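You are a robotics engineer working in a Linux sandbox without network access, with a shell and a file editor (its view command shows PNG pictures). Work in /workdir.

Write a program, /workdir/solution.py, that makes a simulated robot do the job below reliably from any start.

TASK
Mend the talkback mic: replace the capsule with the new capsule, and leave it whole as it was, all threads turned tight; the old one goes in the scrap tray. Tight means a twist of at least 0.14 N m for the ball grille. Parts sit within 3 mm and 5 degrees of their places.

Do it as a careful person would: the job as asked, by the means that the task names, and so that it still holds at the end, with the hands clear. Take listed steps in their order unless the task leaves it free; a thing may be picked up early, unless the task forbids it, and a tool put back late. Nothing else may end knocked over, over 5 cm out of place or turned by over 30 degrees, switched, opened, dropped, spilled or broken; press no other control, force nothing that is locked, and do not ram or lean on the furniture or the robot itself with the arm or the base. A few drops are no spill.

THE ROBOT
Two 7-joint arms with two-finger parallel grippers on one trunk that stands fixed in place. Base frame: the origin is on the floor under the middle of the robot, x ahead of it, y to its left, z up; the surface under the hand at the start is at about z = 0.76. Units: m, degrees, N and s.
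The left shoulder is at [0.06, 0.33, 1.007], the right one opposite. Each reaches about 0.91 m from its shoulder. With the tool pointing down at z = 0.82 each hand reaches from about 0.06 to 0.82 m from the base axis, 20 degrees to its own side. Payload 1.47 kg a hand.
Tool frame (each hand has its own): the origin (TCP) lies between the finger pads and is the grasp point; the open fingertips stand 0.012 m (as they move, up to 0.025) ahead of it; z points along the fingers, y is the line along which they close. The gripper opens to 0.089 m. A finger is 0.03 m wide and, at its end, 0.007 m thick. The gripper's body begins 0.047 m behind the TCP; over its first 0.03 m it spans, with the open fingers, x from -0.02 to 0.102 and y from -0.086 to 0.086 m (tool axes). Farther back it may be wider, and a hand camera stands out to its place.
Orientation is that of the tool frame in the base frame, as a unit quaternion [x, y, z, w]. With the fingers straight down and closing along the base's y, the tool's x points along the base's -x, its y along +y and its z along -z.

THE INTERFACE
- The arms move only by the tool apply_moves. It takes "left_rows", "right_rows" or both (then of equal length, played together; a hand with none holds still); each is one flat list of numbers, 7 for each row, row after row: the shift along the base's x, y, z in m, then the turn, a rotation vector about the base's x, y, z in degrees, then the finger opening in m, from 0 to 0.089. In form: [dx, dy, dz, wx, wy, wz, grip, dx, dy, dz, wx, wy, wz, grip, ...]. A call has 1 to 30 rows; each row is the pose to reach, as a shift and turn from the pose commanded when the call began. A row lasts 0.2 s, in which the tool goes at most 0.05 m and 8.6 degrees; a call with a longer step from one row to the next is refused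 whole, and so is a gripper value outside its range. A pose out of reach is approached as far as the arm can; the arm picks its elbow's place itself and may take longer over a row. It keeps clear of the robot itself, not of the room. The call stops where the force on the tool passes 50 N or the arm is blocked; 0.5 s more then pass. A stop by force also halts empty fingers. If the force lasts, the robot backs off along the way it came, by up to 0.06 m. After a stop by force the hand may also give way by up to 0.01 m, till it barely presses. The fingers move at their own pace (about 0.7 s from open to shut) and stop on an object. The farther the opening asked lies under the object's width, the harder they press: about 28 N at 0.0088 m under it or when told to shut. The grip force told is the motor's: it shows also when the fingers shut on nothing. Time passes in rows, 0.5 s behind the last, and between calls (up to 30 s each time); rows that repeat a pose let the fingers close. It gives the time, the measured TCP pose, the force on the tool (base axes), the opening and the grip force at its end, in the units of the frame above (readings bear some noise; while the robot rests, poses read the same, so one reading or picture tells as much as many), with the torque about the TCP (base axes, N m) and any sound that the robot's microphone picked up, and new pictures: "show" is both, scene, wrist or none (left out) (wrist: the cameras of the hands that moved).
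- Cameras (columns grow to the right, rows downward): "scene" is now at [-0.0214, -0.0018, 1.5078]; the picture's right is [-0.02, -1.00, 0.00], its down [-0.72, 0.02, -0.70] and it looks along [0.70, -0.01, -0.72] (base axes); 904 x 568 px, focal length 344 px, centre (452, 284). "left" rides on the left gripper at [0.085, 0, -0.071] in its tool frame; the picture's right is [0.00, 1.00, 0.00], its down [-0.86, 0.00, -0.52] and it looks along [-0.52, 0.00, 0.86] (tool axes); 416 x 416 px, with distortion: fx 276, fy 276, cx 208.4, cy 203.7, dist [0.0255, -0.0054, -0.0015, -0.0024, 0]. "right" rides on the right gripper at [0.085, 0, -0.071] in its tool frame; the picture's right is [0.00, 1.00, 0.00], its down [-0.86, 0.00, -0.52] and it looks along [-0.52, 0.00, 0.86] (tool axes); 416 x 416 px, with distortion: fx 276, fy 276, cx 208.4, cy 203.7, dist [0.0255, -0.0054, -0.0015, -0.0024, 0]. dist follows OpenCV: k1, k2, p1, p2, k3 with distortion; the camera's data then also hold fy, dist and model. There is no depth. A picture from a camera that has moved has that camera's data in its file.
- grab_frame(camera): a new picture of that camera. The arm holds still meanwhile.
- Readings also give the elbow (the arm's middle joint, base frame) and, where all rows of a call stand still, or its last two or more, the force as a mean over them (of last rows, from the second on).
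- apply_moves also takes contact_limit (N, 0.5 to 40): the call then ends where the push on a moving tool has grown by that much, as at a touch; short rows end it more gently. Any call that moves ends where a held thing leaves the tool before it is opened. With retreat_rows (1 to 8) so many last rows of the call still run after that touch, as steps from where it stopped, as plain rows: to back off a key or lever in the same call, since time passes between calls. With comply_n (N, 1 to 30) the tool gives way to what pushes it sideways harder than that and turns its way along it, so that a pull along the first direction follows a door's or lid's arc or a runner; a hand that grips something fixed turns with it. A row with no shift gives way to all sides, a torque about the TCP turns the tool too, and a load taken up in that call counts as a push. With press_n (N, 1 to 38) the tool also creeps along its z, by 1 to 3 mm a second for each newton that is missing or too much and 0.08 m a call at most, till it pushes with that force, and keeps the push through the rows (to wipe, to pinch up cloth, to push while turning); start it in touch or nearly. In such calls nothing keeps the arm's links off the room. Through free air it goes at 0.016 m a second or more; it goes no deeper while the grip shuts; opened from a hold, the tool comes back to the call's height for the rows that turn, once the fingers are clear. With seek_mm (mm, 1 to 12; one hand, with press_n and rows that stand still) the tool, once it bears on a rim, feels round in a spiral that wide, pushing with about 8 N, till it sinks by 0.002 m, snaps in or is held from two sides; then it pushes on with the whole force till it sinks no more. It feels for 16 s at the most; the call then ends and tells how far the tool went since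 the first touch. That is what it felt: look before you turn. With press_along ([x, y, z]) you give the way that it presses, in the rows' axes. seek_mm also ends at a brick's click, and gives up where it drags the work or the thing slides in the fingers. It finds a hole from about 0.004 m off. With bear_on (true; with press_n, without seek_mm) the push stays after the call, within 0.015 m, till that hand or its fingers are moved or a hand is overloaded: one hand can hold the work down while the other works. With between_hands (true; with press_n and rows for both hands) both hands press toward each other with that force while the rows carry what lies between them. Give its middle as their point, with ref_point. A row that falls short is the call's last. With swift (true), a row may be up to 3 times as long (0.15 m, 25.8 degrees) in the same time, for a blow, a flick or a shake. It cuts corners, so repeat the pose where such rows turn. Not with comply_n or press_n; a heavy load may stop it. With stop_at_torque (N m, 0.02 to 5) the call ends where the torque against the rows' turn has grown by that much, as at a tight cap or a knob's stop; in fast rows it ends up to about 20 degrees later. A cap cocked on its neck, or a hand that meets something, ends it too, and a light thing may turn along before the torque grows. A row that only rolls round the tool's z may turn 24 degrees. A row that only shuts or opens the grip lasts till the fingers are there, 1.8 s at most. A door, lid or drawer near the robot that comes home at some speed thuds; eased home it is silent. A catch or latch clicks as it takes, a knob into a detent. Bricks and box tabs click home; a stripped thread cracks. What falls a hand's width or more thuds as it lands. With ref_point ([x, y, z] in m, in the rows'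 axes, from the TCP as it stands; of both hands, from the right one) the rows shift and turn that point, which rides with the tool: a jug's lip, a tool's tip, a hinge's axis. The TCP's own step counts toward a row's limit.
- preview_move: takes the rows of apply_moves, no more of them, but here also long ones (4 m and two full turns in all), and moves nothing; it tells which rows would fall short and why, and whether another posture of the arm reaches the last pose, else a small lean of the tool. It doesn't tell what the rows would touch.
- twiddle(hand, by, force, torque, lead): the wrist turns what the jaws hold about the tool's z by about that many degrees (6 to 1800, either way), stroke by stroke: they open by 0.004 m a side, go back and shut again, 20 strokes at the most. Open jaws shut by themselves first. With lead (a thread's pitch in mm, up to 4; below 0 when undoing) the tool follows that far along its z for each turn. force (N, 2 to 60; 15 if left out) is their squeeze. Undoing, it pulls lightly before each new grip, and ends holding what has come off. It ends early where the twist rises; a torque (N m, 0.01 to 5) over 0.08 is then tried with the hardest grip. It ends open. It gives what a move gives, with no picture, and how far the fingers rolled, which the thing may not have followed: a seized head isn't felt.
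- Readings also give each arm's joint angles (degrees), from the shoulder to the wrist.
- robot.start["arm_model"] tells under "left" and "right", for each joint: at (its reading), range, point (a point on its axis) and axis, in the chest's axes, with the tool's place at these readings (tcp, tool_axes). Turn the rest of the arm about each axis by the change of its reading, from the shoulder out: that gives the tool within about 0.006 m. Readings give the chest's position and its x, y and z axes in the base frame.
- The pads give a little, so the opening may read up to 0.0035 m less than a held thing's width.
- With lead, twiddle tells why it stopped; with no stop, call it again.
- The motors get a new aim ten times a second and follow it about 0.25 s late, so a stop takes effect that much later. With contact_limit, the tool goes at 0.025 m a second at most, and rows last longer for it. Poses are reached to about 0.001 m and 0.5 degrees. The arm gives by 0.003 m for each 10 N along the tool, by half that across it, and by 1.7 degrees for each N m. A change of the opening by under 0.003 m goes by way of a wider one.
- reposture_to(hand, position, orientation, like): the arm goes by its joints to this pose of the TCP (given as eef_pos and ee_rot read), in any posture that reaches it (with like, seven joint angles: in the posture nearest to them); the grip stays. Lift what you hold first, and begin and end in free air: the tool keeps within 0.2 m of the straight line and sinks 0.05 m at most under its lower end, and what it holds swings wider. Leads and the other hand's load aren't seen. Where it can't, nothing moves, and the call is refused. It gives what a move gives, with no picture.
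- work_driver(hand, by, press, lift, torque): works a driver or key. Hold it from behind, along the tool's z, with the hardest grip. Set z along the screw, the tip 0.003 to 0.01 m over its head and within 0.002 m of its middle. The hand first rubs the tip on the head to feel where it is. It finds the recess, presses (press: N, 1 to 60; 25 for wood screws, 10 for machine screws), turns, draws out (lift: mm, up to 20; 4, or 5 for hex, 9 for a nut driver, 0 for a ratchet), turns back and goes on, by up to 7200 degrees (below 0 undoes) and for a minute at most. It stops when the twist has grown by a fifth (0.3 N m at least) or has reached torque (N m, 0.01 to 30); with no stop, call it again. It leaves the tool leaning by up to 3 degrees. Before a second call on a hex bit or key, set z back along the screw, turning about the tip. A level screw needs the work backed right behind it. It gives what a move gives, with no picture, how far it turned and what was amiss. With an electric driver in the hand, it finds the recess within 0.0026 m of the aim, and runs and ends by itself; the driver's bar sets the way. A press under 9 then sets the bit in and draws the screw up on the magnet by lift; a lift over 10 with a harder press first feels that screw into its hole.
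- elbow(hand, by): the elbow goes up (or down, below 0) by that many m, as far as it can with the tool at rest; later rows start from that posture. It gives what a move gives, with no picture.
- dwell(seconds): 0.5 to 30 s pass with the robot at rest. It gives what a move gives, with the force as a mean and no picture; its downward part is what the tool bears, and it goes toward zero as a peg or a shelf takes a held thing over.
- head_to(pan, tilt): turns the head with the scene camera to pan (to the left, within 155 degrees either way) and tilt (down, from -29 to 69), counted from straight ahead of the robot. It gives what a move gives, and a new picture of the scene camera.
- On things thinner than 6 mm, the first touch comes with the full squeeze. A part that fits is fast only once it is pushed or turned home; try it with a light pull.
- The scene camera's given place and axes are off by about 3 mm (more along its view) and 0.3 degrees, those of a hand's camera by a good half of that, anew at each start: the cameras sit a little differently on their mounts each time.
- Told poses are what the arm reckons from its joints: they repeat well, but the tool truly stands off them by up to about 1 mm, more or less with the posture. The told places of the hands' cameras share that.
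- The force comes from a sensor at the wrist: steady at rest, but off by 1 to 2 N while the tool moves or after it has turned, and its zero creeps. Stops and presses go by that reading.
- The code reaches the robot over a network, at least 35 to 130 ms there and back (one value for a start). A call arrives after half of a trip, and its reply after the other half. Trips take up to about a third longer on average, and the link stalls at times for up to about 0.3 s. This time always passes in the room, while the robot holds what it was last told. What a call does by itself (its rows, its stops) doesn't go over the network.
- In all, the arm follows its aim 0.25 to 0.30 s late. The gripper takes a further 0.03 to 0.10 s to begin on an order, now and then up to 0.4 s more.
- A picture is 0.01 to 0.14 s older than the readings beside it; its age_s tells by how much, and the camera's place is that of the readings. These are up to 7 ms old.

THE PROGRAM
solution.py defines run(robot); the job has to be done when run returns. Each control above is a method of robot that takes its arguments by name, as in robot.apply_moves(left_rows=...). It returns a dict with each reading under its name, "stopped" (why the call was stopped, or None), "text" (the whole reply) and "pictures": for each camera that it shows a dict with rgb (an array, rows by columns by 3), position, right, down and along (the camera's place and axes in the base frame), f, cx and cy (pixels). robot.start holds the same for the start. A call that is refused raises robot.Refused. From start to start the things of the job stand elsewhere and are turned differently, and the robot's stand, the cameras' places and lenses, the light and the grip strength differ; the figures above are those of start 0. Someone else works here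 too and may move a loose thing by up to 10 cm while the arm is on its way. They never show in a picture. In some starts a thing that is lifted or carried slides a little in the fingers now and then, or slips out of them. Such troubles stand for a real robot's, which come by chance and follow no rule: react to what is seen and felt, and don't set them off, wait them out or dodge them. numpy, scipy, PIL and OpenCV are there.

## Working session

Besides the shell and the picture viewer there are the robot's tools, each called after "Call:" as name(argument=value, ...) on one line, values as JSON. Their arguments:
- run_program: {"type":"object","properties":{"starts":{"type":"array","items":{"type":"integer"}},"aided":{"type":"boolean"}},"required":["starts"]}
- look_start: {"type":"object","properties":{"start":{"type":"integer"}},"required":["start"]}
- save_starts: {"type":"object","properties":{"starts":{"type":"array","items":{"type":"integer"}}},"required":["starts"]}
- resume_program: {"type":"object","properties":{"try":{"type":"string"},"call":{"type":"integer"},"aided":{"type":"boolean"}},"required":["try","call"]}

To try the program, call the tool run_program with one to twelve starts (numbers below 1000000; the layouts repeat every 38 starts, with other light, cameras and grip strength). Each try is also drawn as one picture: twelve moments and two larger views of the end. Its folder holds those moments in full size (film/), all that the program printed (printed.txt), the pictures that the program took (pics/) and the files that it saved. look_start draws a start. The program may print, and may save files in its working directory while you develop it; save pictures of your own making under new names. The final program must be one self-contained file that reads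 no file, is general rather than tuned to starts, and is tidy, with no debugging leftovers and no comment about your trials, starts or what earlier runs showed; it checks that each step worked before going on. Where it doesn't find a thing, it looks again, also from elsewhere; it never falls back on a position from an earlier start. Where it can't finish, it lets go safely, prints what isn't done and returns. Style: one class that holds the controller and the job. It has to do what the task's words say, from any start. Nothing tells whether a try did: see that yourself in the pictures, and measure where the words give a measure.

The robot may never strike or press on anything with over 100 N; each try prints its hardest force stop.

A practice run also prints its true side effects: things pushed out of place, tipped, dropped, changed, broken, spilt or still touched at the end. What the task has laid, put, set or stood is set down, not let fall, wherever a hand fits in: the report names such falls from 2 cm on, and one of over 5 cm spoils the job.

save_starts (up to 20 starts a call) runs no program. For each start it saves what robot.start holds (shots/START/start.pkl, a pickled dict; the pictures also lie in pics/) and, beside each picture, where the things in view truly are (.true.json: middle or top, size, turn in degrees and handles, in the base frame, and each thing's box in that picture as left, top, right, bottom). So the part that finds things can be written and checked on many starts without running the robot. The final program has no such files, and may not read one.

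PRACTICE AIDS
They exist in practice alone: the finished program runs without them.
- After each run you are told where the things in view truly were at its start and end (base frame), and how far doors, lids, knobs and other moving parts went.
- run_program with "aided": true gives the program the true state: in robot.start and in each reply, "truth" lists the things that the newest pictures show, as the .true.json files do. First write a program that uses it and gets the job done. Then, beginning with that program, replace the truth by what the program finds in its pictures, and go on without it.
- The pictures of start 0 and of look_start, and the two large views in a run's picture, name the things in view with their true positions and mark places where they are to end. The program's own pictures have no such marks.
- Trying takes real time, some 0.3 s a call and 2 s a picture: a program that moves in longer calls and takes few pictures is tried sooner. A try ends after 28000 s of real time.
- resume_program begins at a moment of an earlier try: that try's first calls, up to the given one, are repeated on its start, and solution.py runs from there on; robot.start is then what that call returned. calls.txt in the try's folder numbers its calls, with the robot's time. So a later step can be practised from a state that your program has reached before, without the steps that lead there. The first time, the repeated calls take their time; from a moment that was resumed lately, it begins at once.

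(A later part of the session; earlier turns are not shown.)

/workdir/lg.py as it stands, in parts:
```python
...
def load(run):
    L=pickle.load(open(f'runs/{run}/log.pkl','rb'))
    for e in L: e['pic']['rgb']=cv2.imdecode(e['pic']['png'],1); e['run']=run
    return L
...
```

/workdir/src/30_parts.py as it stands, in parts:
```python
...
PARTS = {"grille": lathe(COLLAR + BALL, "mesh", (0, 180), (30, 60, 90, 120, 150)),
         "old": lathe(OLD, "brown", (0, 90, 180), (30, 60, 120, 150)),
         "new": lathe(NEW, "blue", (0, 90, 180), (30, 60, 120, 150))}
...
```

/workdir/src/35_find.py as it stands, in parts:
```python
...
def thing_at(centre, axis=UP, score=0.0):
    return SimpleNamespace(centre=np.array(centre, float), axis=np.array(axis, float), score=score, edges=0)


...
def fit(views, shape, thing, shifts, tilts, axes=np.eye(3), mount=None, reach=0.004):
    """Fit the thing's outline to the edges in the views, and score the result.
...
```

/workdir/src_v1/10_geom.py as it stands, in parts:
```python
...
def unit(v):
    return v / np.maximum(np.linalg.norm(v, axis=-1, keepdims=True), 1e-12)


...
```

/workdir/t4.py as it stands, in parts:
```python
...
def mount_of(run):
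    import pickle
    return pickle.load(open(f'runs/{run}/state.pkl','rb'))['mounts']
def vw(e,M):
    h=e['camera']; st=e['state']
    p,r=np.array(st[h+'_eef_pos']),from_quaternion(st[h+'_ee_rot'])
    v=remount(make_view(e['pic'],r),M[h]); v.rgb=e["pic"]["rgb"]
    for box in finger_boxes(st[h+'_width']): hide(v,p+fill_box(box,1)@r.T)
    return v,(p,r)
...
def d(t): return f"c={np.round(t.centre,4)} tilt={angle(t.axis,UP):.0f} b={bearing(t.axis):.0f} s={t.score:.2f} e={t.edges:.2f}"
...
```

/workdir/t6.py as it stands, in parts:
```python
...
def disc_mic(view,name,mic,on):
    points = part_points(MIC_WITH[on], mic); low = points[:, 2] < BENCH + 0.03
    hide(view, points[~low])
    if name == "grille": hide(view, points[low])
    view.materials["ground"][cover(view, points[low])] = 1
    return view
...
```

```bash
cd /workdir && sed -n 381,744p src/50_class.py
```

```text
        return thing

    def old_capsule_is_in_tray(self):
        views = [self.find_tray()]
        for _ in range(3):
            if area_not_red(views[-1], self.tray) > 40e-6:
                return True
            views += filter(None, [self.look_at(self.tray.centre + 0.015 * UP, 0.11, unlike=views)])
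        return False

    # -- picking up and putting down

    def note_held(self, name, thing):
        self.holds[self.hand] = in_tool(self.tool(), thing)
        self.held.name, self.held.seen = name, False
        self.loose.pop(name, None)

    def close_on(self, name):
        self.set_fingers(0)
        if not -0.004 < self.read("width") - GRIP_WIDTH[name] < 0.007:
            raise Mishap(f"the fingers didn't close on the {WORDS[name]}")

    def take_hold(self, name, thing):
        """Shut the fingers on a part, which centres it between them."""
        self.close_on(name)
        self.note_held(name, thing)
        self.held.centre[1] = 0
        self.held.axis[1] = round(self.held.axis[1])
        self.held.axis = unit(self.held.axis)

    def let_go(self):
        """Open the fingers a little and draw them back."""
        self.holds[self.hand] = None
        self.set_fingers(max(self.read("width"), 0.026) + 0.016)
        self.move(backed(self.tool(), 0.055))

    def choose_grip(self, name, suits=None):
        """Tool axes of the handiest free grip on a loose part that suits what follows, or None."""
        known, clutter = self.obstacles(without=name)
        thing, body = self.loose[name], hand_points(GRIP_WIDTH[name] + 0.022)
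        options = []
        for cost, r in grip_turns(name, thing):
            pose = grip_pose(name, thing, r)
            approach = [backed(pose, distance) for distance in (0, 0.02, 0.04)]
            if clearance(body, approach, known) > 0.001:
                cost += (abs(wrap(bearing(r[:, 0]) - self.outward(thing.centre))) / 150
                         + max(0, -clearance(body, approach, clutter)) / 0.005)
                options.append((cost, pose))
        for _, pose in sorted(options, key=itemgetter(0)):
            way = [backed(pose, 0.05), pose, moved(pose, 0.03 * UP)]
            if self.reaches(*way) and (not suits or suits(in_tool(pose, thing), *way)):
                return pose[1]
        return None

    def pick(self, name, r):
        """Take a loose part with the tool axes r, looking twice more on the way in."""
        self.opening[self.hand] = GRIP_WIDTH[name] + 0.022
        self.travel(backed(grip_pose(name, self.loose[name], r), 0.05))
        self.reach_round(name, grip_pose(name, self.look_again(name), r))
        thing = self.look_again(name)
        self.settle(grip_pose(name, thing, r))
        self.take_hold(name, thing)
        self.move(moved(self.tool(), 0.03 * UP), 0.01)

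    def fetch(self, name):
        """Take a loose part in any grip, with the left hand if the right one can't."""
        r = self.choose_grip(name)
        if r is None:
            self.change_hand("left")
            self.locate(name)
            r = self.choose_grip(name)
        if r is None:
            raise Mishap(f"neither hand can grip the {WORDS[name]}")
        self.pick(name, r)

    def put_down(self, place):
        """Set the held part down at a place: upright if the arm can, a capsule otherwise on its side."""
        name, heights, out = self.held.name, np.maximum(*self.obstacles()), self.outward(place)
        body, opened = self.body(), hand_points(self.read("width") + 0.016)
        options = []
        for spin, lean in product((0, -45, 45, -90, 90), range(-28, 65, 4)):
            r = hand_down(out + spin, lean, out + spin)
            tilt = angle(r @ self.held.axis, UP)
            unsteady = min(tilt, 180 - tilt if name == "grille" else 20 + abs(tilt - 90))
            options.append((unsteady + abs(lean) / 4 + abs(spin) / 20, r))
        for _, r in sorted(options, key=itemgetter(0)):
            pose = (at_height(place - r @ self.held.centre, place[2] - (body @ r.T)[:, 2].min()), r)
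            above = moved(pose, 0.035 * UP)
            if clearance(opened, [pose], heights) > -0.001 and self.reaches(above, pose):
                break
        else:
            raise Mishap(f"there is no way to set the {WORDS[name]} down")
        self.travel(above)
        self.look()
        touched = self.touch_down(0.047)
        if not touched or clearance(self.body(), [self.tool()], 0 * heights) > 0.012 + place[2] - BENCH:
            self.wood &= ~disc(place, 0.04)
            raise Mishap(f"the place for the {WORDS[name]} isn't free")
        self.loose[name] = in_room(self.tool(), self.held)
        self.let_go()

    def put_aside(self):
        self.put_down(self.free_spot())
        self.change_hand("right")

    def turn_grille_over(self):
        """Pass the upturned grille from the right hand to the left, which stands it on its collar."""
        aim = thing_at(self.free_spot(["left"]) + 0.13 * UP, heading(90))
        self.travel(holding_pose(self.held, aim, hand_down(0, 90, 90)))
        self.look()
        thing = in_room(self.tool(), self.held)
        self.hand = "left"
        toward = bearing(-thing.axis)
        pose = grip_pose("grille", thing, hand_down(toward, 90, toward))
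        self.opening[self.hand] = GRIP_WIDTH["grille"] + 0.026
        self.travel(backed(pose, 0.09))
        self.reach_round("grille", pose)
        self.take_hold("grille", thing)
        self.hand = "right"
        self.let_go()
        self.change_hand("left")
        self.put_aside()

    # -- work on top of the mic

    def square_over_mic(self, yaw):
        return grip_pose(self.on_mic, self.seat(self.on_mic), hand_down(yaw))

    def reach_round_top(self):
        """Bring the open fingers round the part on top of the mic, square and centred."""
        yaw = self.outward(self.mic.centre)
        self.opening[self.hand] = GRIP_WIDTH[self.on_mic] + 0.024
        self.travel(backed(self.square_over_mic(yaw), 0.065 if self.on_mic == "grille" else 0.04))
        self.check_mic()
        self.reach_round(self.on_mic, self.square_over_mic(yaw))
        self.check_mic()
        self.settle(self.square_over_mic(yaw))

    def open_round_grille(self):
        self.set_fingers(GRIP_WIDTH["grille"] + 0.02)
        self.move(self.square_over_mic(bearing(self.tool()[1][:, 0])))

    def turn_pressed(self, step):
        """Turn the grille clockwise in steps, pressing the mic on the bench; yield each step's twist."""
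        idle_twist, idle_push = self.read("torque")[2], self.read("wrist_force")[2]
        lowest = self.tool()[0][2] - 0.005
        self.close_on("grille")
        self.move(moved(self.tool(), -0.003 * UP))
        for _ in range(16):
            p, r = self.tool()
            missing = 6 - (self.read("wrist_force")[2] - idle_push) if p[2] > lowest else 0
            self.play([(p - 0.0002 * max(missing, 0) * UP, turn(-step * UP) @ r)] * 2)
            yield np.sign(step) * (self.read("torque")[2] - idle_twist)

    def spin_grille(self, way):
        """Spin the grille on (way 1) or off (-1); tell why the spinning stopped, if it did."""
        for _ in range(3):
            self.take_reply(self.robot.twiddle(hand=self.hand, by=720 * way, force=20, torque=0.08,
                                               lead=THREAD_PITCH * way))
            self.opening[self.hand] = 0 if self.read("gripper_force") > 5 else float(self.read("width"))
            self.screwed += self.now["fingers rolled"]
            if self.now["stopped"]:
                break
        return self.now["stopped"] or ""

    def pose_over_seat(self, held, name, lift, *before):
        """A tool pose from which the arm can lower a part upright onto its seat, or None."""
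        out, known = self.outward(self.mic.centre), self.obstacles(without=self.on_mic)[0]
        for spin in sorted(range(-180, 180, 30), key=abs):
            pose = holding_pose(held, self.seat(name), hand_down(out + spin))
            over = moved(pose, lift * UP)
            if (clearance(hand_points(GRIP_WIDTH[name] + 0.016), [pose], known) > -0.001
                    and self.reaches(*before, over, pose)):
                return over
        return None

    def carry_to_mic(self, lift):
        """Bring the held part over its seat."""
        self.inspect_mic()
        over = self.pose_over_seat(self.held, self.held.name, lift)
        if over is None:
            raise Mishap(f"the {WORDS[self.held.name]} can't be put on the mic in this grip")
        self.travel(over)

    def line_up(self, lift):
        """Measure the mic and the held part again, and hold the part upright right over its seat."""
        self.check_mic()
        if not self.held.seen:
            raise Mishap(f"the {WORDS[self.held.name]} sits oddly in the fingers")
        pose = holding_pose(self.held, self.seat(self.held.name, lift), self.tool()[1])
        self.move(moved(pose, max(0, self.tool()[0][2] - pose[0][2]) * UP))
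        self.move(pose, 0.01)
        self.settle(pose)

    def proud(self):
        """How far the held part stands above its seat."""
        return in_room(self.tool(), self.held).centre[2] - BENCH - SEAT[self.held.name]

    def push_home(self):
        """Press the held capsule into the socket, feeling for the hole if it bears on the rim."""
        options = {"press_n": 12, "press_along": [0, 0, -1]}
        if not self.snapped and self.proud() > 0.003:
            self.play([self.tool()] * 4, seek_mm=5, **options)
        if not self.snapped:
            self.play([self.tool()] * 8, **options)
            self.snapped |= self.proud() < 0.002

    # -- the steps of the job

    def take_grille_off(self):
        self.reach_round_top()
        twists = []
        for twist in self.turn_pressed(-7):
            twists.append(twist)
            if len(twists) > 5 and max(twists[-3:]) < 0.08:
                break
        else:
            raise Mishap("the grille doesn't come loose")
        self.open_round_grille()
        if "come off" not in self.spin_grille(-1):
            raise Mishap("the grille is still on its thread")
        self.note_held("grille", in_room(self.tool(), thing_at([0, 0, 0.005], -UP)))
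        self.on_mic = "new" if self.swapped else "old"
        self.move(moved(self.tool(), 0.045 * UP), 0.008)
        self.put_aside()

    def pull_old_capsule(self):
        self.find_tray()
        self.reach_round_top()
        self.take_hold("old", self.seat("old"))
        self.on_mic, self.snapped = None, False
        self.move(moved(self.tool(), 0.03 * UP), 0.003)
        self.scrap_held_capsule()

    def scrap_held_capsule(self):
        self.put_down(self.tray.centre + 0.004 * UP)
        self.change_hand("right")
        self.scrapped = self.old_capsule_is_in_tray()

    def fetch_old_capsule(self):
        self.scrapped = self.old_capsule_is_in_tray()
        if not self.scrapped:
            self.locate("old")
            self.fetch("old")
            self.scrap_held_capsule()

    def fit_new_capsule(self):
        self.locate("new")
        r = self.choose_grip("new", lambda held, *way: self.pose_over_seat(held, "new", 0.03, *way))
        if r is None:
            self.fetch("new")
            self.put_aside()
            return
        self.pick("new", r)
        self.carry_to_mic(0.025)
        for _ in range(3):
            self.line_up(0.014)
            self.touch_down(0.016)
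            self.push_home()
            if self.snapped:
                break
            self.move(moved(self.tool(), (0.025 - self.proud()) * UP), 0.005)
        else:
            raise Mishap("the new capsule didn't go into the socket")
        self.on_mic = "new"
        self.let_go()

    def reseat_new_capsule(self):
        self.reach_round_top()
        self.take_hold("new", self.top)
        self.push_home()
        self.let_go()

    def put_grille_on(self):
        self.locate("grille")
        self.fetch("grille")
        if self.hand == "left":
            self.put_aside()
            return
        if self.held.axis[2] > -0.3:
            self.turn_grille_over()
            return
        self.carry_to_mic(0.055)
        self.line_up(0.034)
        self.touch_down(0.036)
        if self.proud() > 0.012:
            raise Mishap("the grille didn't go over the capsule")
        self.on_mic, self.screwed = "grille", 0
        self.let_go()

    def screw_grille_tight(self):
        self.reach_round_top()
        if "rose" not in self.spin_grille(1):
            raise Mishap("the grille's thread didn't take")
        self.open_round_grille()
        self.tight = any(twist > 1.6 * GRILLE_TWIST for twist in self.turn_pressed(5))
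        self.let_go()

    def next_step(self):
        """Look at the mic and do what is due; tell whether all is done."""
        if not self.surveyed:
            self.survey()
        self.inspect_mic()
        self.swapped = self.on_mic == "new" or (self.swapped and self.on_mic == "grille")
        if self.on_mic == "grille" and not (self.swapped and self.snapped):
            self.take_grille_off()
        elif self.on_mic == "old":
            self.pull_old_capsule()
        elif not self.scrapped:
            self.fetch_old_capsule()
        elif self.on_mic is None:
            self.fit_new_capsule()
        elif not self.snapped:
            self.reseat_new_capsule()
        elif self.on_mic == "new":
            self.put_grille_on()
        elif not self.tight:
            self.screw_grille_tight()
        else:
            self.scrapped = self.old_capsule_is_in_tray()
            return self.scrapped
        return False

    def clear_hands(self):
        """Get both hands clear of the work, setting down what they still hold."""
        for hand in sorted(PARKING, key=lambda hand: bool(self.holds[hand])):
            self.hand = hand
            if self.held:
                self.move(moved(self.tool(), 0.04 * UP), 0.01)
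                self.put_down(self.free_spot())
            elif self.tool()[0][2] < BENCH + 0.2:
                self.let_go()
            self.park()
        self.hand = "right"

    def mend(self):
        """Do step after step; after a mishap, clear the hands and go on from what is seen."""
        clear, done, mishaps = True, False, []
        for _ in range(40):
            try:
                if not clear:
                    self.clear_hands()
                clear, done = True, self.next_step()
            except (Mishap, self.robot.Refused) as mishap:
                print(f"Setback: {mishap}.")
                mishaps.append(str(mishap))
                clear = False
            if done or any(mishaps.count(mishap) > 4 for mishap in mishaps):
                break
        for _ in range(3):
            with suppress(Mishap, self.robot.Refused):
                self.clear_hands()
        self.report()

    def report(self):
        undone = [words for words, done in (
            ("the new capsule isn't fast in the mic", self.swapped and self.snapped),
            ("the ball grille isn't screwed tight over it", self.tight),
            ("the old capsule isn't in the scrap tray", self.scrapped)) if not done]
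        print("Not done: " + "; ".join(undone) + "." if undone else "The mic is mended.")


def run(robot):
    MicMender(robot).mend()
```

```bash
cd /workdir && cat src/dev.py src/dev2.py mk.sh mkexp.py lv.sh lg.py ed.py t4.py t6.py lib.py; ./lv.sh 019_start8 1 200 200
```

```text
# ---- development harness
import pickle as _pickle, time as _time
class Spy:
    def __init__(s, robot, quiet=False):
        s.r=robot; s.start=robot.start; s.Refused=robot.Refused; s.log=[]; s.n=0; s.last=robot.start; s.tag=''; s.truth={}; s.lines=[]
        s.note(robot.start)
    def note(s,r):
        for t in r.get('truth',[]) or []:
            if 'centre' in t: s.truth[t['name']]=t
    def __getattr__(s,name):
        f=getattr(s.r,name)
        def call(**kw):
            r=f(**kw); s.n+=1; s.note(r)
            if 'right_eef_pos' in r: s.last=r
            state={k:v for k,v in s.last.items() if k not in('pictures','truth','arm_model')}
            for c,p in (r.get('pictures') or {}).items():
                q={k:v for k,v in p.items() if k!='rgb'}; q['png']=cv2.imencode('.png',p['rgb'])[1]
                s.log.append(dict(n=s.n,camera=c,pic=q,truth=r.get('truth'),state=state,tag=s.tag))
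            if name not in('grab_frame','preview_move'):
                h=kw.get('hand') or ('left' if 'left_rows' in kw and 'right_rows' not in kw else 'right'); l=s.last
                ex=[x[:110] for x in r['text'].split('\n') if not x.startswith(('left','right','chest','head','t:','truth','picture'))]
                k={a:(len(b)//7 if a.endswith('_rows') and not a.startswith('retreat') else b) for a,b in kw.items()}
                s.lines.append(f"#{s.n} {name} {k} t={l['t']} p={l[h+'_eef_pos']} F={l.get(h+'_mean force',l[h+'_wrist_force'])} T={l[h+'_torque']} w={l[h+'_width']} g={l[h+'_gripper_force']} J={[round(x) for x in l[h+'_joint angles']]} {ex or ''}")
            elif name=='grab_frame':
                s.lines.append(f"#{s.n} pic {len(s.log)-1} {kw['camera']} {s.tag} "+' '.join(f"{t['name']}:{t['centre']}/{t['yaw']}/{t['tilt']}" for t in (r.get('truth') or []) if 'centre' in t and t['name'] in('ball grille','talkback microphone','capsule','new capsule')))
            return r
        return call
    def say(s,*a):
        s.lines.append('   '+' '.join(str(np.round(x,4)) if isinstance(x,(np.ndarray,float)) else str(x) for x in a))
    def close(s):
        _pickle.dump(s.log,open('log.pkl','wb')); open('log.txt','w').write('\n'.join(s.lines)+'\n')

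import functools as _ft, traceback as _tb
_NAME={'grille':'ball grille','old':'capsule','new':'new capsule','mic':'talkback microphone'}
def _d(t):
    return 'None' if t is None else f"c={np.round(t.centre,4).tolist()} a={np.round(t.axis,2).tolist()}"+(f" s={t.score:.2f} e={t.edges:.2f}" if t.score else '')
def _wrap(name):
    f=getattr(MicMender,name)
    @_ft.wraps(f)
    def g(self,*a,**k):
        old=self.robot.tag; self.robot.tag=old if name=='look' else name+(':'+a[0] if a and isinstance(a[0],str) else '')
        if name not in('read_mic','look_again','look','check_mic'): self.robot.say('>>',self.robot.tag)
        try: r=f(self,*a,**k)
        except Mishap as m:
            if not hasattr(m,'said'): m.said=1; self.robot.say('!! MISHAP',m,'in',name)
            raise
        finally: self.robot.tag=old
        if name=='read_mic': self.robot.say('mic',r,_d(self.mic),self.on_mic,_d(getattr(self,'top',None)))
        if name=='check_mic': self.robot.say('check_mic',_d(self.mic))
        if name=='push_home': self.robot.say('pushed',self.snapped,self.proud())
        if name in('locate','look_again'): self.robot.say(name,_d(r))
        if name=='look' and self.held: self.robot.say('held',self.held.seen,_d(self.held),'room',_d(in_room(self.tool(),self.held)))
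        if name=='survey': self.robot.say('mount',self.mounts['right']*[1000,1000,1000,1,1,1],_d(self.mic),'new',_d(self.loose.get('new')))
        if name=='old_capsule_is_in_tray': self.robot.say('in tray',r)
        return r
    setattr(MicMender,name,g)
for _n in 'survey read_mic check_mic inspect_mic find_tray locate look_again look pick put_down reach_round_top take_grille_off pull_old_capsule old_capsule_is_in_tray fetch_old_capsule fit_new_capsule reseat_new_capsule line_up push_home put_grille_on screw_grille_tight clear_hands next_step fetch turn_grille_over'.split():
    if hasattr(MicMender,_n): _wrap(_n)
def run(robot):
    robot=Spy(robot); m=MicMender(robot); t0=_time.process_time()
    try: (experiment(m) if 'experiment' in globals() else m.mend())
    except Exception: robot.say(_tb.format_exc()); raise
    finally:
        robot.say('cpu',_time.process_time()-t0); robot.close(); _pickle.dump({k:v for k,v in vars(m).items() if k not in('robot','now')},open('state.pkl','wb'))
#!/bin/bash
# mk.sh [final | experiment.py]
cd /workdir
cat src/[0-9]*.py > solution.py
if [ "$1" != final ]; then cat src/dev.py src/dev2.py $1 >> solution.py; fi
python -m py_compile solution.py && wc -l solution.py
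import sys,pickle,zlib,base64,subprocess
# mkexp.py run 'python body'
S=pickle.load(open(f'runs/{sys.argv[1]}/state.pkl','rb'))
S={k:S[k] for k in('arms','mounts','wood','bench','mic','tray','surveyed') if k in S}
blob=base64.b64encode(zlib.compress(pickle.dumps(S))).decode()
body=open(sys.argv[2]).read() if sys.argv[2].endswith('.py') else sys.argv[2]
open('exp.py','w').write(f'''
def experiment(m):
    import zlib,base64
    vars(m).update(_pickle.loads(zlib.decompress(base64.b64decode("{blob}"))))
    for h in PARKING: m.opening[h]=0 if m.now[h+"_gripper_force"]>5 else float(m.now[h+"_width"])
    say=m.robot.say
'''+''.join('    '+l+'\n' for l in body.split('\n')))
subprocess.run(['./mk.sh','exp.py'])
#!/bin/bash
# lv.sh run from to : compact log
sed -n "${2:-1},${3:-10000}p" /workdir/runs/$1/log.txt | sed -e "s/apply_moves {'right_rows': \([0-9]*\)/R\1/; s/apply_moves {'left_rows': \([0-9]*\)/L\1/; s/talkback microphone/mic/; s/ball grille/gr/; s/new capsule:/new:/; s/ g=[0-9.]* J=/ J=/; s/stopped in row \([0-9]*\) (right hand): the force on the tool changed.*/touch \1/; s/, /,/g; s/  */ /g" | cut -c1-${4:-210}
import pickle,cv2,numpy as np,glob,sys
def load(run):
    L=pickle.load(open(f'runs/{run}/log.pkl','rb'))
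    for e in L: e['pic']['rgb']=cv2.imdecode(e['pic']['png'],1); e['run']=run
    return L
def montage(T,cols,out='v/a.png'):
    H=max(t.shape[0] for t in T);W=max(t.shape[1] for t in T)
    T=[cv2.copyMakeBorder(np.ascontiguousarray(t),0,H-t.shape[0],0,W-t.shape[1],0) for t in T]
    while len(T)%cols: T.append(T[0]*0)
    cv2.imwrite(out,np.vstack([np.hstack(T[i:i+cols]) for i in range(0,len(T),cols)])[...,::-1])
def label(im,s):
    im=np.ascontiguousarray(im); cv2.putText(im,s,(4,14),0,0.45,(255,255,0),1); return im
if __name__=='__main__':
    # lg.py scale cols run:i,j ...
    sc=float(sys.argv[1]); T=[]
    for a in sys.argv[3:]:
        r,_,ix=a.partition(':'); L=load(r)
        for i in (eval('['+ix+']') if ix and '-' not in ix[1:] else range(*[int(x)+k for k,x in enumerate(ix.split('-'))]) if ix else range(len(L))):
            T.append(label(cv2.resize(L[i]['pic']['rgb'],None,fx=sc,fy=sc,interpolation=cv2.INTER_AREA if sc<1 else cv2.INTER_CUBIC),f"{r} {i} {L[i]['tag']}"))
    montage(T,int(sys.argv[2]))
def sub(f,a,b,n=1):
    f='/workdir/src/'+f if '/' not in f else f
    s=open(f).read(); assert s.count(a)>=1,(f,a); assert n==0 or s.count(a)==n,(f,a,s.count(a)); open(f,'w').write(s.replace(a,b))
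def between(f,a,b,new):
    f='/workdir/src/'+f if '/' not in f else f
    s=open(f).read(); i=s.index(a); j=s.index(b,i+1) if b else len(s); open(f,'w').write(s[:i]+new+s[j:])
C='50_class.py'
from lib import *
from lg import load
import sys,time,re
N={'grille':'ball grille','old':'capsule','new':'new capsule'}
def mount_of(run):
    import pickle
    return pickle.load(open(f'runs/{run}/state.pkl','rb'))['mounts']
def vw(e,M):
    h=e['camera']; st=e['state']
    p,r=np.array(st[h+'_eef_pos']),from_quaternion(st[h+'_ee_rot'])
    v=remount(make_view(e['pic'],r),M[h]); v.rgb=e["pic"]["rgb"]
    for box in finger_boxes(st[h+'_width']): hide(v,p+fill_box(box,1)@r.T)
    return v,(p,r)
def tr(e,name):
    for t in e['truth'] or []:
        if t['name']==N[name] and 'centre' in t: return t
def d(t): return f"c={np.round(t.centre,4)} tilt={angle(t.axis,UP):.0f} b={bearing(t.axis):.0f} s={t.score:.2f} e={t.edges:.2f}"
if __name__=='__main__':
    run,name=sys.argv[1:3]; L=load(run); M=mount_of(run)
    for i in eval(sys.argv[3]):
        e=L[i]; v,pose=vw(e,M); t=tr(e,name); t0=time.time()
        c=on_level(v,v.middle,0.78)
        f=spot(v,PARTS[name],c,0.25)
        print(i,t and (t['centre'],t['tilt']),'|',' | '.join(d(x) for x in f[:2]),f'{time.time()-t0:.1f}s')
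from t4 import *
import pickle,itertools
def disc_mic(view,name,mic,on):
    points = part_points(MIC_WITH[on], mic); low = points[:, 2] < BENCH + 0.03
    hide(view, points[~low])
    if name == "grille": hide(view, points[low])
    view.materials["ground"][cover(view, points[low])] = 1
    return view
if __name__=='__main__':
    run='018_start8'; L=load(run); M=mount_of(run); S=pickle.load(open(f'runs/{run}/state.pkl','rb')); sh=PARTS['grille']
    V={}
    for i in (28,29,30,36,37,40,41,42,43,44):
        v=disc_mic(vw(L[i],M)[0],'grille',S['mic'],'new'); t0=time.time(); f=spot(v,sh,on_level(v,v.middle,0.78),0.25); V[i]=v
        print(i,' | '.join(d(x) for x in f[:2]),f'{time.time()-t0:.1f}s')
    c=np.array([0.588,-0.124,0.786])
    for a,b in((29,41),(29,43),(41,44),(43,44)):
        t0=time.time(); vs=[V[a],V[b]]; print(a,b,d(pin_down(vs,sh,[spot(v,sh,c,0.04) for v in vs])),time.time()-t0)
    for run,ix,name in (('018_start8',[8],'grille'),('018_start15',[28,29,30],'grille'),('017_start3',[6,25,26,27],'grille'),('017_start3',[17,18,19],'new')):
        L=load(run); M=mount_of(run)
        for i in ix:
            v,pose=vw(L[i],M); t0=time.time(); t=fit_held(v,PARTS[name],in_room(pose,thing_at([0,0,0.005 if name=='grille' else 0.021],-UP)),pose[1])
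            print(run,i,tr(L[i],name)['centre'],tr(L[i],name)['tilt'],d(t),f'{time.time()-t0:.1f}s')
import pickle,lg,glob,time,sys
exec(''.join(open(f).read() for f in sorted(glob.glob('src/[0-4]*.py'))))
np.set_printoptions(precision=4,suppress=True,linewidth=170)
NAME={'grille':'ball grille','old':'capsule','new':'new capsule','mic':'talkback microphone','tray':'scrap tray'}
def view_of(e,mount=np.zeros(6)):
    c=e.get('camera','right'); st=e['state']
    if c=='scene': return make_view(e['pic'])
    R=from_quaternion(st[c+'_ee_rot']); v=remount(make_view(e['pic'],R),mount)
    for b in finger_boxes(st[c+'_width']): hide(v,st[c+'_eef_pos']+fill_box(b,1)@R.T)
    return v
def truth(L,k):
    for e in L:
        for t in e['truth'] or []:
            if t['name']==NAME[k] and 'centre' in t: return t
    import json
    for t in json.load(open(f"shots/{int(L[0]['run'].split('start')[1])%38}/pics/000_scene.true.json"))['things']:
        if t['name']==NAME[k] and 'centre' in t: return t
def overlay(v,shape,th,size=300,text=''):
    F=frame_round(th.axis); uv=project(v,th.centre+surface(shape,outline(shape,(v.eye-th.centre)@F)[0])@F.T)
    u0=(uv.min(0)+uv.max(0))/2; sc=0.7*size/np.ptp(uv,axis=0).max(); A=np.array([[sc,0,size/2-sc*u0[0]],[0,sc,size/2-sc*u0[1]]])
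    im=cv2.warpAffine(np.clip(v.rgb*1.4,0,255).astype(np.uint8),A,(size,size),flags=cv2.INTER_CUBIC)
    for u in uv@A[:,:2].T+A[:,2]: cv2.circle(im,tuple(np.round(u).astype(int)),1,(0,255,0),-1)
    return lg.label(im,text)
def desc(t,ref=None):
    return f"[{(t.centre-ref)*1000 if ref is not None else t.centre} ax{np.round(t.axis,2)} s{t.score:.2f} e{getattr(t,'edges',0):.2f} c{getattr(t,'colours',0):.2f}]"
 >> next_step
 >> inspect_mic
#1 R2} t=241.2 p=[0.6214,-0.1826,0.9443] F=[0.0,-0.1,-0.2] T=[0.02,0.0,0.0] w=0.0415 J=[-1,23,19,92,-8,66,5] 
#2 pic 0 right inspect_mic new:[0.634,-0.18,0.863]/153.0/0 gr:[0.587,-0.124,0.786]/150.0/147 mic:[0.634,-0.18,0.808]/-89.0/0
 mic True c=[0.6352,-0.1795,0.7594] a=[0.0,0.0,1.0] s=0.80 e=0.94 new c=[0.6357,-0.1793,0.8638] a=[0.01,-0.0,1.0] s=0.76 e=0.98
 >> put_grille_on
 >> locate:grille
#3 R8} t=244.0 p=[0.4606,-0.1561,0.8602] F=[0.3,0.0,-0.3] T=[-0.01,0.04,0.0] w=0.0415 J=[0,3,24,133,-2,45,2] 
#4 pic 1 right locate:grille new:[0.634,-0.18,0.863]/153.0/0 gr:[0.587,-0.124,0.786]/150.0/147 mic:[0.634,-0.18,0.808]/-89.0/0
#5 R5} t=246.2 p=[0.4614,-0.156,0.9758] F=[0.3,-0.4,-0.3] T=[0.06,0.04,0.0] w=0.0415 J=[0,-7,23,122,3,64,-2] 
#6 pic 2 right locate:grille new:[0.634,-0.18,0.863]/153.0/0 gr:[0.587,-0.124,0.786]/150.0/147 mic:[0.634,-0.18,0.808]/-89.0/0
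#7 R7} t=248.6 p=[0.6207,-0.1545,0.974] F=[0.0,0.1,-0.1] T=[-0.01,-0.01,0.0] w=0.0415 J=[2,24,20,86,-8,71,5] 
#8 pic 3 right locate:grille new:[0.634,-0.18,0.863]/153.0/0 gr:[0.587,-0.124,0.786]/150.0/147 capsule:[0.624,0.038,0.779]/-71.0/0 mic:[0.634,-0.18,0.808]/-89.0/0
#9 R5} t=251.3 p=[0.575,-0.1294,0.8672] F=[0.1,0.1,0.3] T=[-0.01,0.01,0.01] w=0.0415 J=[3,23,20,105,-9,53,6] 
#10 pic 4 right locate:grille new:[0.634,-0.18,0.863]/153.0/0 gr:[0.587,-0.124,0.786]/150.0/147 mic:[0.634,-0.18,0.808]/-89.0/0
#11 R14} t=255.3 p=[0.5838,-0.1105,0.8655] F=[0.2,-0.3,-0.6] T=[0.05,0.02,0.01] w=0.0415 J=[16,25,8,101,-4,54,94] 
#12 pic 5 right locate:grille new:[0.634,-0.18,0.863]/153.0/0 gr:[0.587,-0.124,0.786]/150.0/147 capsule:[0.624,0.038,0.779]/-71.0/0 mic:[0.634,-0.18,0.808]/-89.0/0
 locate c=[0.5885,-0.1239,0.7861] a=[0.56,-0.01,-0.83] s=0.76 e=0.93
 >> fetch:grille
 >> pick:grille
#13 R29} t=262.7 p=[0.5884,-0.1225,0.8802] F=[0.5,-0.8,-1.0] T=[0.1,0.06,0.01] w=0.0737 J=[-10,28,37,100,-20,58,-80] 
#14 R6} t=264.5 p=[0.5884,-0.1239,0.8411] F=[0.4,-1.4,-0.9] T=[0.19,0.03,0.01] w=0.0737 J=[-12,33,38,102,-24,54,-97] 
#15 pic 6 right look_again:grille new:[0.634,-0.18,0.863]/153.0/0 gr:[0.587,-0.124,0.786]/150.0/147 mic:[0.634,-0.18,0.808]/-89.0/0
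 look_again c=[0.588,-0.1238,0.7861] a=[0.55,-0.0,-0.83] s=0.60 e=0.94
#16 R2} t=265.6 p=[0.5877,-0.1236,0.8296] F=[0.3,-1.6,-1.2] T=[0.22,0.03,0.01] w=0.0737 J=[-11,34,38,102,-25,53,-97] 
#17 R9,'contact_limit': 5} t=268.0 p=[0.5884,-0.1241,0.7908] F=[-0.5,0.3,0.2] T=[-0.04,-0.07,0.0] w=0.0737 J=[-10,37,36,104,-28,48,-95] 
#18 pic 7 right look_again:grille new:[0.634,-0.18,0.863]/153.0/0 gr:[0.587,-0.124,0.786]/150.0/147 mic:[0.634,-0.18,0.808]/-89.0/0
 !! MISHAP the gr has moved in look_again
 >> clear_hands
#19 R4} t=269.7 p=[0.5883,-0.1241,0.7908] F=[-0.2,0.26,0.11] T=[-0.04,-0.04,0.0] w=0.0884 J=[-10,37,36,104,-28,48,-95] 
#20 R4} t=271.1 p=[0.5878,-0.1245,0.8462] F=[-0.2,0.2,0.0] T=[-0.02,-0.04,0.0] w=0.0884 J=[-12,32,39,103,-24,54,-98] 
#21 R23} t=276.3 p=[0.2997,-0.4197,1.0799] F=[0.0,1.3,0.9] T=[-0.18,0.02,-0.01] w=0.0884 J=[-48,-46,17,134,13,91,-21] 
 >> next_step
 >> inspect_mic
#22 R16} t=280.2 p=[0.6209,-0.1831,0.9432] F=[-0.1,1.5,0.7] T=[-0.21,0.01,-0.01] w=0.0884 J=[-25,32,51,90,-26,71,16] 
#23 pic 8 right inspect_mic new:[0.634,-0.18,0.863]/153.0/0 gr:[0.587,-0.124,0.786]/150.0/147 mic:[0.634,-0.18,0.808]/-89.0/0
 mic True c=[0.6356,-0.18,0.7595] a=[0.0,0.0,1.0] s=0.82 e=0.94 new c=[0.6358,-0.1799,0.8628] a=[0.01,0.0,1.0] s=0.77 e=0.98
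 >> put_grille_on
 >> locate:grille
#24 R9} t=283.0 p=[0.5744,-0.1293,0.8667] F=[0.0,1.9,1.4] T=[-0.26,0.0,0.01] w=0.0884 J=[-22,32,51,104,-29,58,19] 
#25 pic 9 right locate:grille new:[0.634,-0.18,0.863]/153.0/0 gr:[0.587,-0.124,0.786]/150.0/147 mic:[0.634,-0.18,0.808]/-89.0/0
#26 R20} t=288.2 p=[0.5944,-0.1384,0.8651] F=[-0.2,0.8,0.1] T=[-0.12,-0.04,-0.01] w=0.0884 J=[-30,43,63,99,-42,65,-66] 
#27 pic 10 right locate:grille new:[0.634,-0.18,0.863]/153.0/0 gr:[0.587,-0.124,0.786]/150.0/147 mic:[0.634,-0.18,0.808]/-89.0/0
 locate c=[0.5879,-0.1242,0.7848] a=[0.55,-0.0,-0.84] s=0.72 e=0.95
 >> fetch:grille
 >> pick:grille
#28 R7} t=291.2 p=[0.5874,-0.1245,0.8395] F=[0.0,0.1,-0.2] T=[-0.02,-0.02,0.0] w=0.0737 J=[-31,49,67,100,-50,66,-98] 
#29 pic 11 right look_again:grille new:[0.634,-0.18,0.863]/153.0/0 gr:[0.587,-0.124,0.786]/150.0/147 mic:[0.634,-0.18,0.808]/-89.0/0
 look_again c=[0.5877,-0.1242,0.7849] a=[0.55,-0.01,-0.84] s=0.75 e=0.95
#30 R2} t=292.3 p=[0.5875,-0.1243,0.8277] F=[0.0,-0.2,-0.1] T=[0.02,-0.02,0.0] w=0.0737 J=[-30,50,65,101,-51,64,-97] 
#31 R9,'contact_limit': 5} t=294.7 p=[0.5881,-0.1238,0.7899] F=[-0.4,-0.1,-0.1] T=[0.02,-0.06,0.0] w=0.0737 J=[-28,53,62,101,-53,61,-96] 
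#32 pic 12 right look_again:grille new:[0.634,-0.18,0.863]/153.0/0 gr:[0.587,-0.124,0.786]/150.0/147 mic:[0.634,-0.18,0.808]/-89.0/0
 !! MISHAP the gr has moved in look_again
 >> clear_hands
#33 R4} t=296.4 p=[0.5883,-0.1242,0.7899] F=[-0.09,0.2,0.11] T=[-0.04,0.0,0.0] w=0.0884 J=[-28,53,62,101,-53,61,-96] 
#34 R4} t=297.8 p=[0.5884,-0.1241,0.8451] F=[-0.5,0.7,-0.2] T=[-0.1,-0.09,0.0] w=0.0884 J=[-31,49,67,99,-49,66,-98] 
#35 R25} t=303.4 p=[0.2997,-0.4201,1.0802] F=[-0.4,1.5,1.2] T=[-0.2,-0.04,-0.01] w=0.0884 J=[-147,55,150,133,-24,97,26] 
 >> next_step
 >> inspect_mic
#36 R16} t=307.3 p=[0.6212,-0.1839,0.944] F=[0.0,1.3,1.2] T=[-0.16,0.0,0.0] w=0.0884 J=[-129,-29,135,91,22,69,-14] 
#37 pic 13 right inspect_mic new:[0.634,-0.18,0.863]/153.0/0 gr:[0.587,-0.124,0.786]/150.0/147 mic:[0.634,-0.18,0.808]/-89.0/0
 mic True c=[0.6353,-0.1799,0.7595] a=[0.0,0.0,1.0] s=0.81 e=0.92 new c=[0.6353,-0.1799,0.8622] a=[0.01,0.0,1.0] s=0.75 e=0.96
 >> put_grille_on
 >> locate:grille
#38 R5} t=309.4 p=[0.5734,-0.1223,0.8658] F=[0.0,1.7,1.2] T=[-0.23,0.02,-0.01] w=0.0884 J=[-117,-30,133,104,26,57,14] 
#39 pic 14 right locate:grille new:[0.634,-0.18,0.863]/153.0/0 gr:[0.587,-0.124,0.786]/150.0/147 mic:[0.634,-0.18,0.808]/-89.0/0
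#40 R14} t=313.4 p=[0.5897,-0.1086,0.864] F=[-0.6,0.8,0.7] T=[-0.12,-0.08,-0.01] w=0.0884 J=[-110,-42,120,98,40,64,96] 
#41 pic 15 right locate:grille new:[0.634,-0.18,0.863]/153.0/0 gr:[0.587,-0.124,0.786]/150.0/147 capsule:[0.624,0.038,0.779]/-71.0/0 mic:[0.634,-0.18,0.808]/-89.0/0
 locate c=[0.5877,-0.1239,0.7852] a=[0.55,-0.01,-0.83] s=0.79 e=0.94
 >> fetch:grille
 >> pick:grille
#42 R29} t=321.0 p=[0.5884,-0.1198,0.8796] F=[-0.1,1.0,0.6] T=[-0.13,0.0,0.0] w=0.0737 J=[-133,-26,151,100,15,57,-75] 
#43 R12} t=324.0 p=[0.5873,-0.1249,0.8401] F=[-0.1,0.1,0.1] T=[-0.02,-0.01,0.0] w=0.0737 J=[-133,-30,150,103,18,52,-139] 
#44 pic 16 right look_again:grille new:[0.634,-0.18,0.863]/153.0/0 gr:[0.587,-0.124,0.786]/150.0/147 mic:[0.634,-0.18,0.808]/-89.0/0
 look_again c=[0.5867,-0.1237,0.7852] a=[0.55,-0.01,-0.84] s=0.78 e=0.97
#45 R2} t=325.1 p=[0.5866,-0.1235,0.8285] F=[0.0,-0.1,0.0] T=[0.02,-0.01,0.0] w=0.0737 J=[-133,-31,151,103,19,51,-140] 
#46 R9,'contact_limit': 5} t=327.5 p=[0.5871,-0.1236,0.7899] F=[0.0,0.2,-0.2] T=[-0.04,-0.01,0.0] w=0.0737 J=[-135,-34,153,104,21,46,-141] 
#47 pic 17 right look_again:grille new:[0.634,-0.18,0.863]/153.0/0 gr:[0.587,-0.124,0.786]/150.0/147 mic:[0.634,-0.18,0.808]/-89.0/0
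 !! MISHAP the gr has moved in look_again
 >> clear_hands
#48 R4} t=329.2 p=[0.587,-0.1237,0.7898] F=[-0.13,0.09,-0.14] T=[-0.01,-0.01,0.0] w=0.0884 J=[-135,-34,153,104,21,46,-141] 
#49 R4} t=330.6 p=[0.5868,-0.1237,0.8458] F=[-0.3,0.0,-0.2] T=[0.0,-0.06,-0.01] w=0.0884 J=[-132,-29,150,103,18,53,-139] 
#50 R25} t=336.2 p=[0.2996,-0.4196,1.0792] F=[-0.1,1.9,1.2] T=[-0.25,0.0,-0.01] w=0.0884 J=[-146,56,150,133,-25,97,26] 
 >> next_step
 >> inspect_mic
#51 R16} t=340.1 p=[0.6218,-0.1833,0.9438] F=[-0.3,1.0,0.9] T=[-0.12,-0.01,-0.01] w=0.0884 J=[-129,-30,134,90,22,70,-14] 
#52 pic 18 right inspect_mic new:[0.634,-0.18,0.863]/153.0/0 gr:[0.587,-0.124,0.786]/150.0/147 mic:[0.634,-0.18,0.808]/-89.0/0
 mic True c=[0.6352,-0.1795,0.7595] a=[0.0,0.0,1.0] s=0.80 e=0.93 new c=[0.6352,-0.1794,0.8626] a=[0.01,0.0,1.0] s=0.77 e=0.98
 >> put_grille_on
 >> locate:grille
#53 R5} t=342.2 p=[0.5719,-0.1223,0.8659] F=[-0.2,1.3,0.8] T=[-0.16,-0.01,0.0] w=0.0884 J=[-117,-31,132,104,27,57,13] 
#54 pic 19 right locate:grille new:[0.634,-0.18,0.863]/153.0/0 gr:[0.587,-0.124,0.786]/150.0/147 mic:[0.634,-0.18,0.808]/-89.0/0
#55 R14} t=346.3 p=[0.5896,-0.1091,0.8644] F=[-0.1,0.5,0.3] T=[-0.06,0.0,-0.01] w=0.0884 J=[-109,-43,119,98,41,64,96] 
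#56 pic 20 right locate:grille new:[0.634,-0.18,0.863]/153.0/0 gr:[0.587,-0.124,0.786]/150.0/147 capsule:[0.624,0.038,0.779]/-71.0/0 mic:[0.634,-0.18,0.808]/-89.0/0
 locate c=[0.5878,-0.1241,0.7847] a=[0.56,-0.01,-0.83] s=0.78 e=0.93
 >> fetch:grille
 >> pick:grille
#57 R29} t=353.8 p=[0.5886,-0.1202,0.8797] F=[0.0,1.1,0.3] T=[-0.15,0.01,0.0] w=0.0737 J=[-132,-27,149,100,16,57,-76] 
#58 R12} t=356.8 p=[0.588,-0.1245,0.8396] F=[-0.2,0.1,-0.2] T=[0.0,-0.03,0.0] w=0.0737 J=[-133,-30,150,103,19,52,-140] 
#59 pic 21 right look_again:grille new:[0.634,-0.18,0.863]/153.0/0 gr:[0.587,-0.124,0.786]/150.0/147 mic:[0.634,-0.18,0.808]/-89.0/0
 look_again c=[0.5868,-0.1237,0.7848] a=[0.56,-0.0,-0.83] s=0.75 e=0.94
#60 R2} t=357.9 p=[0.5861,-0.1233,0.828] F=[-0.3,0.1,-0.2] T=[-0.01,-0.05,0.0] w=0.0737 J=[-132,-31,150,104,19,51,-140] 
#61 R9,'contact_limit': 5} t=360.3 p=[0.5872,-0.1239,0.7895] F=[0.0,0.3,-0.3] T=[-0.04,0.01,-0.01] w=0.0737 J=[-134,-35,153,104,21,46,-141] 
#62 pic 22 right look_again:grille new:[0.634,-0.18,0.863]/153.0/0 gr:[0.587,-0.124,0.786]/150.0/147 mic:[0.634,-0.18,0.808]/-89.0/0
 !! MISHAP the gr has moved in look_again
 >> clear_hands
#63 R4} t=362.0 p=[0.5872,-0.124,0.7894] F=[0.09,0.27,-0.25] T=[-0.05,0.0,0.0] w=0.0884 J=[-134,-35,153,104,21,46,-141] 
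#64 R4} t=363.4 p=[0.5871,-0.1232,0.845] F=[-0.2,0.4,0.1] T=[-0.06,-0.04,0.0] w=0.0884 J=[-132,-30,149,103,18,53,-139] 
#65 R25} t=369.0 p=[0.2995,-0.4201,1.0798] F=[0.2,1.6,1.0] T=[-0.22,0.06,-0.01] w=0.0884 J=[-148,55,150,133,-24,97,26] 
 >> next_step
 >> inspect_mic
#66 R16} t=372.8 p=[0.6208,-0.1836,0.9442] F=[0.3,1.4,1.7] T=[-0.18,0.07,0.0] w=0.0884 J=[-130,-29,135,90,22,70,-14] 
#67 pic 23 right inspect_mic new:[0.634,-0.18,0.863]/153.0/0 gr:[0.587,-0.124,0.786]/150.0/147 mic:[0.634,-0.18,0.808]/-89.0/0
 mic True c=[0.635,-0.1793,0.7596] a=[0.0,0.0,1.0] s=0.81 e=0.93 new c=[0.6352,-0.1792,0.8629] a=[0.02,0.0,1.0] s=0.74 e=0.95
 >> put_grille_on
 >> locate:grille
#68 R5} t=375.0 p=[0.5723,-0.1216,0.8642] F=[0.0,1.4,0.9] T=[-0.18,0.03,-0.01] w=0.0884 J=[-118,-29,135,105,25,56,14] 
#69 pic 24 right locate:grille new:[0.634,-0.18,0.863]/153.0/0 gr:[0.587,-0.124,0.786]/150.0/147 mic:[0.634,-0.18,0.808]/-89.0/0
#70 R25} t=381.3 p=[0.5934,-0.1384,0.8644] F=[0.1,0.6,0.5] T=[-0.08,0.03,-0.01] w=0.0884 J=[-132,-28,147,102,18,56,-103] 
#71 pic 25 right locate:grille new:[0.634,-0.18,0.863]/153.0/0 gr:[0.587,-0.124,0.786]/150.0/147 mic:[0.634,-0.18,0.808]/-89.0/0
 locate c=[0.5872,-0.1239,0.7839] a=[0.54,-0.0,-0.84] s=0.73 e=0.95
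 >> fetch:grille
 >> pick:grille
#72 R7} t=384.4 p=[0.5875,-0.1239,0.8389] F=[0.1,0.3,0.0] T=[-0.05,0.02,0.0] w=0.0737 J=[-135,-29,153,103,17,52,-140] 
#73 pic 26 right look_again:grille new:[0.634,-0.18,0.863]/153.0/0 gr:[0.587,-0.124,0.786]/150.0/147 mic:[0.634,-0.18,0.808]/-89.0/0
 look_again c=[0.5871,-0.1237,0.784] a=[0.55,-0.01,-0.84] s=0.76 e=0.96
#74 R2} t=385.5 p=[0.5868,-0.1235,0.8273] F=[0.1,0.0,0.1] T=[-0.01,0.01,0.0] w=0.0737 J=[-135,-30,153,103,17,50,-140] 
#75 R9,'contact_limit': 5} t=387.9 p=[0.5872,-0.1235,0.7888] F=[-0.1,0.1,0.0] T=[-0.02,-0.02,0.0] w=0.0737 J=[-135,-35,154,104,20,46,-142] 
#76 pic 27 right look_again:grille new:[0.634,-0.18,0.863]/153.0/0 gr:[0.587,-0.124,0.786]/150.0/147 mic:[0.634,-0.18,0.808]/-89.0/0
 !! MISHAP the gr has moved in look_again
 >> clear_hands
#77 R4} t=389.6 p=[0.5872,-0.1236,0.7888] F=[-0.08,-0.04,-0.19] T=[-0.01,0.0,0.01] w=0.0884 J=[-135,-35,154,104,20,46,-142] 
#78 R4} t=391.0 p=[0.587,-0.1239,0.8442] F=[-0.1,0.2,-0.5] T=[-0.03,-0.01,0.0] w=0.0884 J=[-132,-29,150,103,18,53,-140] 
#79 R25} t=396.6 p=[0.2996,-0.4195,1.08] F=[0.3,1.6,1.4] T=[-0.2,0.07,0.0] w=0.0884 J=[-146,55,150,133,-25,98,27] 
 >> clear_hands
 >> clear_hands
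 cpu 14.1824
```

```bash
cd /workdir && python lg.py 1 3 019_start8:5,6,7,11,12,17
```

```text
(no output)
```

View /workdir/v/a.png

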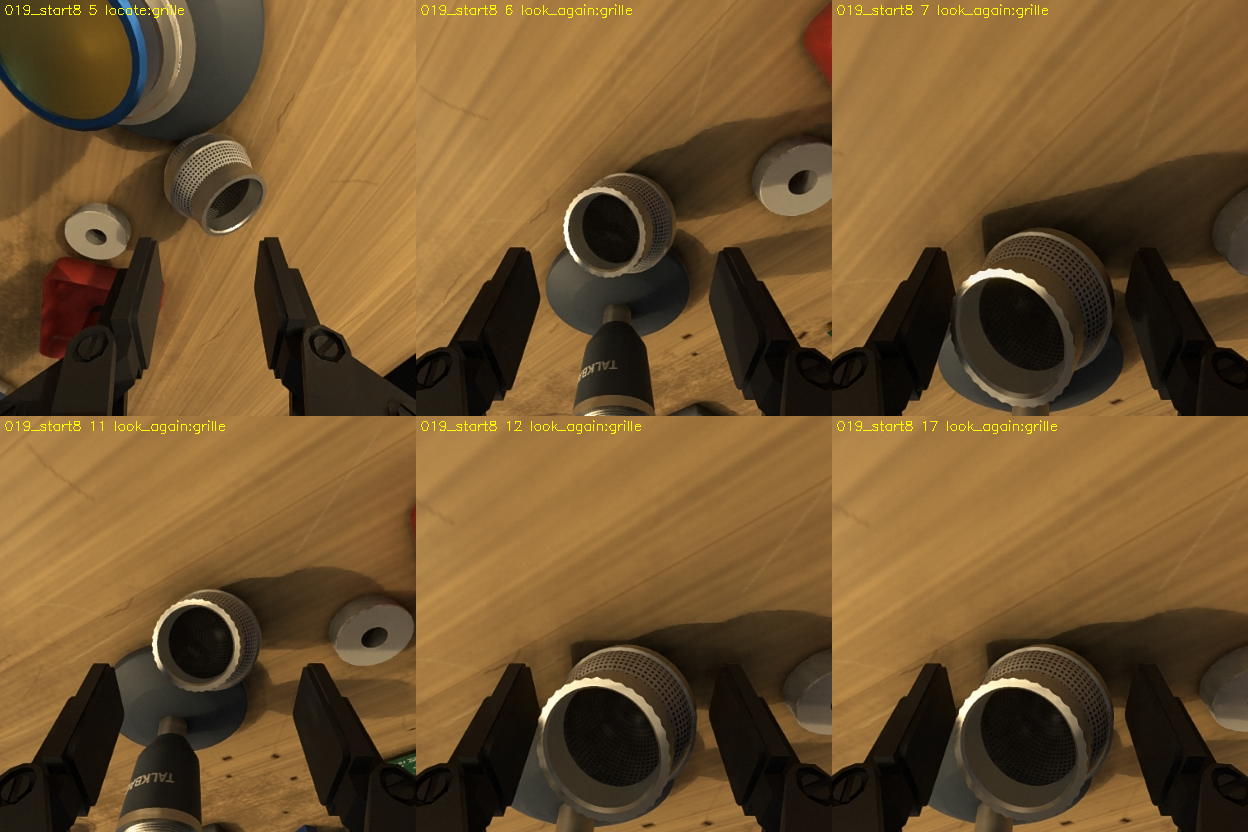

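```bash
cd /workdir && cat > t7.py <<'E'
from t6 import *
run='019_start8'; L=load(run); M=mount_of(run); S=pickle.load(open(f'runs/{run}/state.pkl','rb')); sh=PARTS['grille']
b=thing_at([0.588,-0.1238,0.7855],unit(np.array([0.55,0,-0.83])))
for i in (6,7,11,12,16,17,22,27):
    out=[]
    for mode in ('grille','new',None):
        v=vw(L[i],M)[0]
        if mode: disc_mic(v,mode,S['mic'],'new')
        t=fit([v],sh,b,[0.002,0.002,0.0003],[0.5,0.5,5]); out.append(d(t))
    print(i,' | '.join(out))
E
python t7.py
```

```text
6 c=[ 0.5881 -0.1238  0.7856] tilt=147 b=-0 s=0.60 e=0.94 | c=[ 0.588  -0.1239  0.7859] tilt=147 b=-0 s=0.79 e=0.93 | c=[ 0.588  -0.1239  0.7859] tilt=147 b=-0 s=0.66 e=0.93
7 c=[ 0.5881 -0.1238  0.7856] tilt=147 b=-0 s=0.11 e=0.92 | c=[ 0.5878 -0.1236  0.7862] tilt=147 b=-1 s=0.65 e=0.93 | c=[ 0.5878 -0.1236  0.7862] tilt=147 b=-1 s=0.57 e=0.93
11 c=[ 0.5875 -0.1241  0.7855] tilt=147 b=-1 s=0.71 e=0.95 | c=[ 0.5875 -0.124   0.7856] tilt=147 b=-1 s=0.81 e=0.94 | c=[ 0.5875 -0.124   0.7856] tilt=147 b=-1 s=0.66 e=0.94
12 c=[ 0.5871 -0.1238  0.7856] tilt=147 b=-1 s=0.21 e=0.94 | c=[ 0.5872 -0.1238  0.7854] tilt=147 b=-0 s=0.68 e=0.92 | c=[ 0.5872 -0.1238  0.7854] tilt=147 b=-0 s=0.64 e=0.92
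16 c=[ 0.5866 -0.1237  0.7854] tilt=147 b=-1 s=0.76 e=0.97 | c=[ 0.5866 -0.1235  0.7855] tilt=147 b=-0 s=0.80 e=0.94 | c=[ 0.5866 -0.1235  0.7855] tilt=147 b=-0 s=0.66 e=0.94
17 c=[ 0.5865 -0.1233  0.7855] tilt=147 b=-1 s=0.25 e=0.93 | c=[ 0.5867 -0.1232  0.7852] tilt=147 b=0 s=0.68 e=0.91 | c=[ 0.5867 -0.1232  0.7852] tilt=147 b=0 s=0.64 e=0.91
22 c=[ 0.5864 -0.1235  0.7855] tilt=147 b=-1 s=0.23 e=0.93 | c=[ 0.5867 -0.1234  0.785 ] tilt=147 b=-0 s=0.66 e=0.90 | c=[ 0.5867 -0.1234  0.785 ] tilt=147 b=-0 s=0.63 e=0.90
27 c=[ 0.5863 -0.1232  0.7854] tilt=147 b=-1 s=0.25 e=0.93 | c=[ 0.5866 -0.1232  0.7851] tilt=147 b=-0 s=0.70 e=0.93 | c=[ 0.5866 -0.1232  0.7851] tilt=147 b=-0 s=0.66 e=0.93
```

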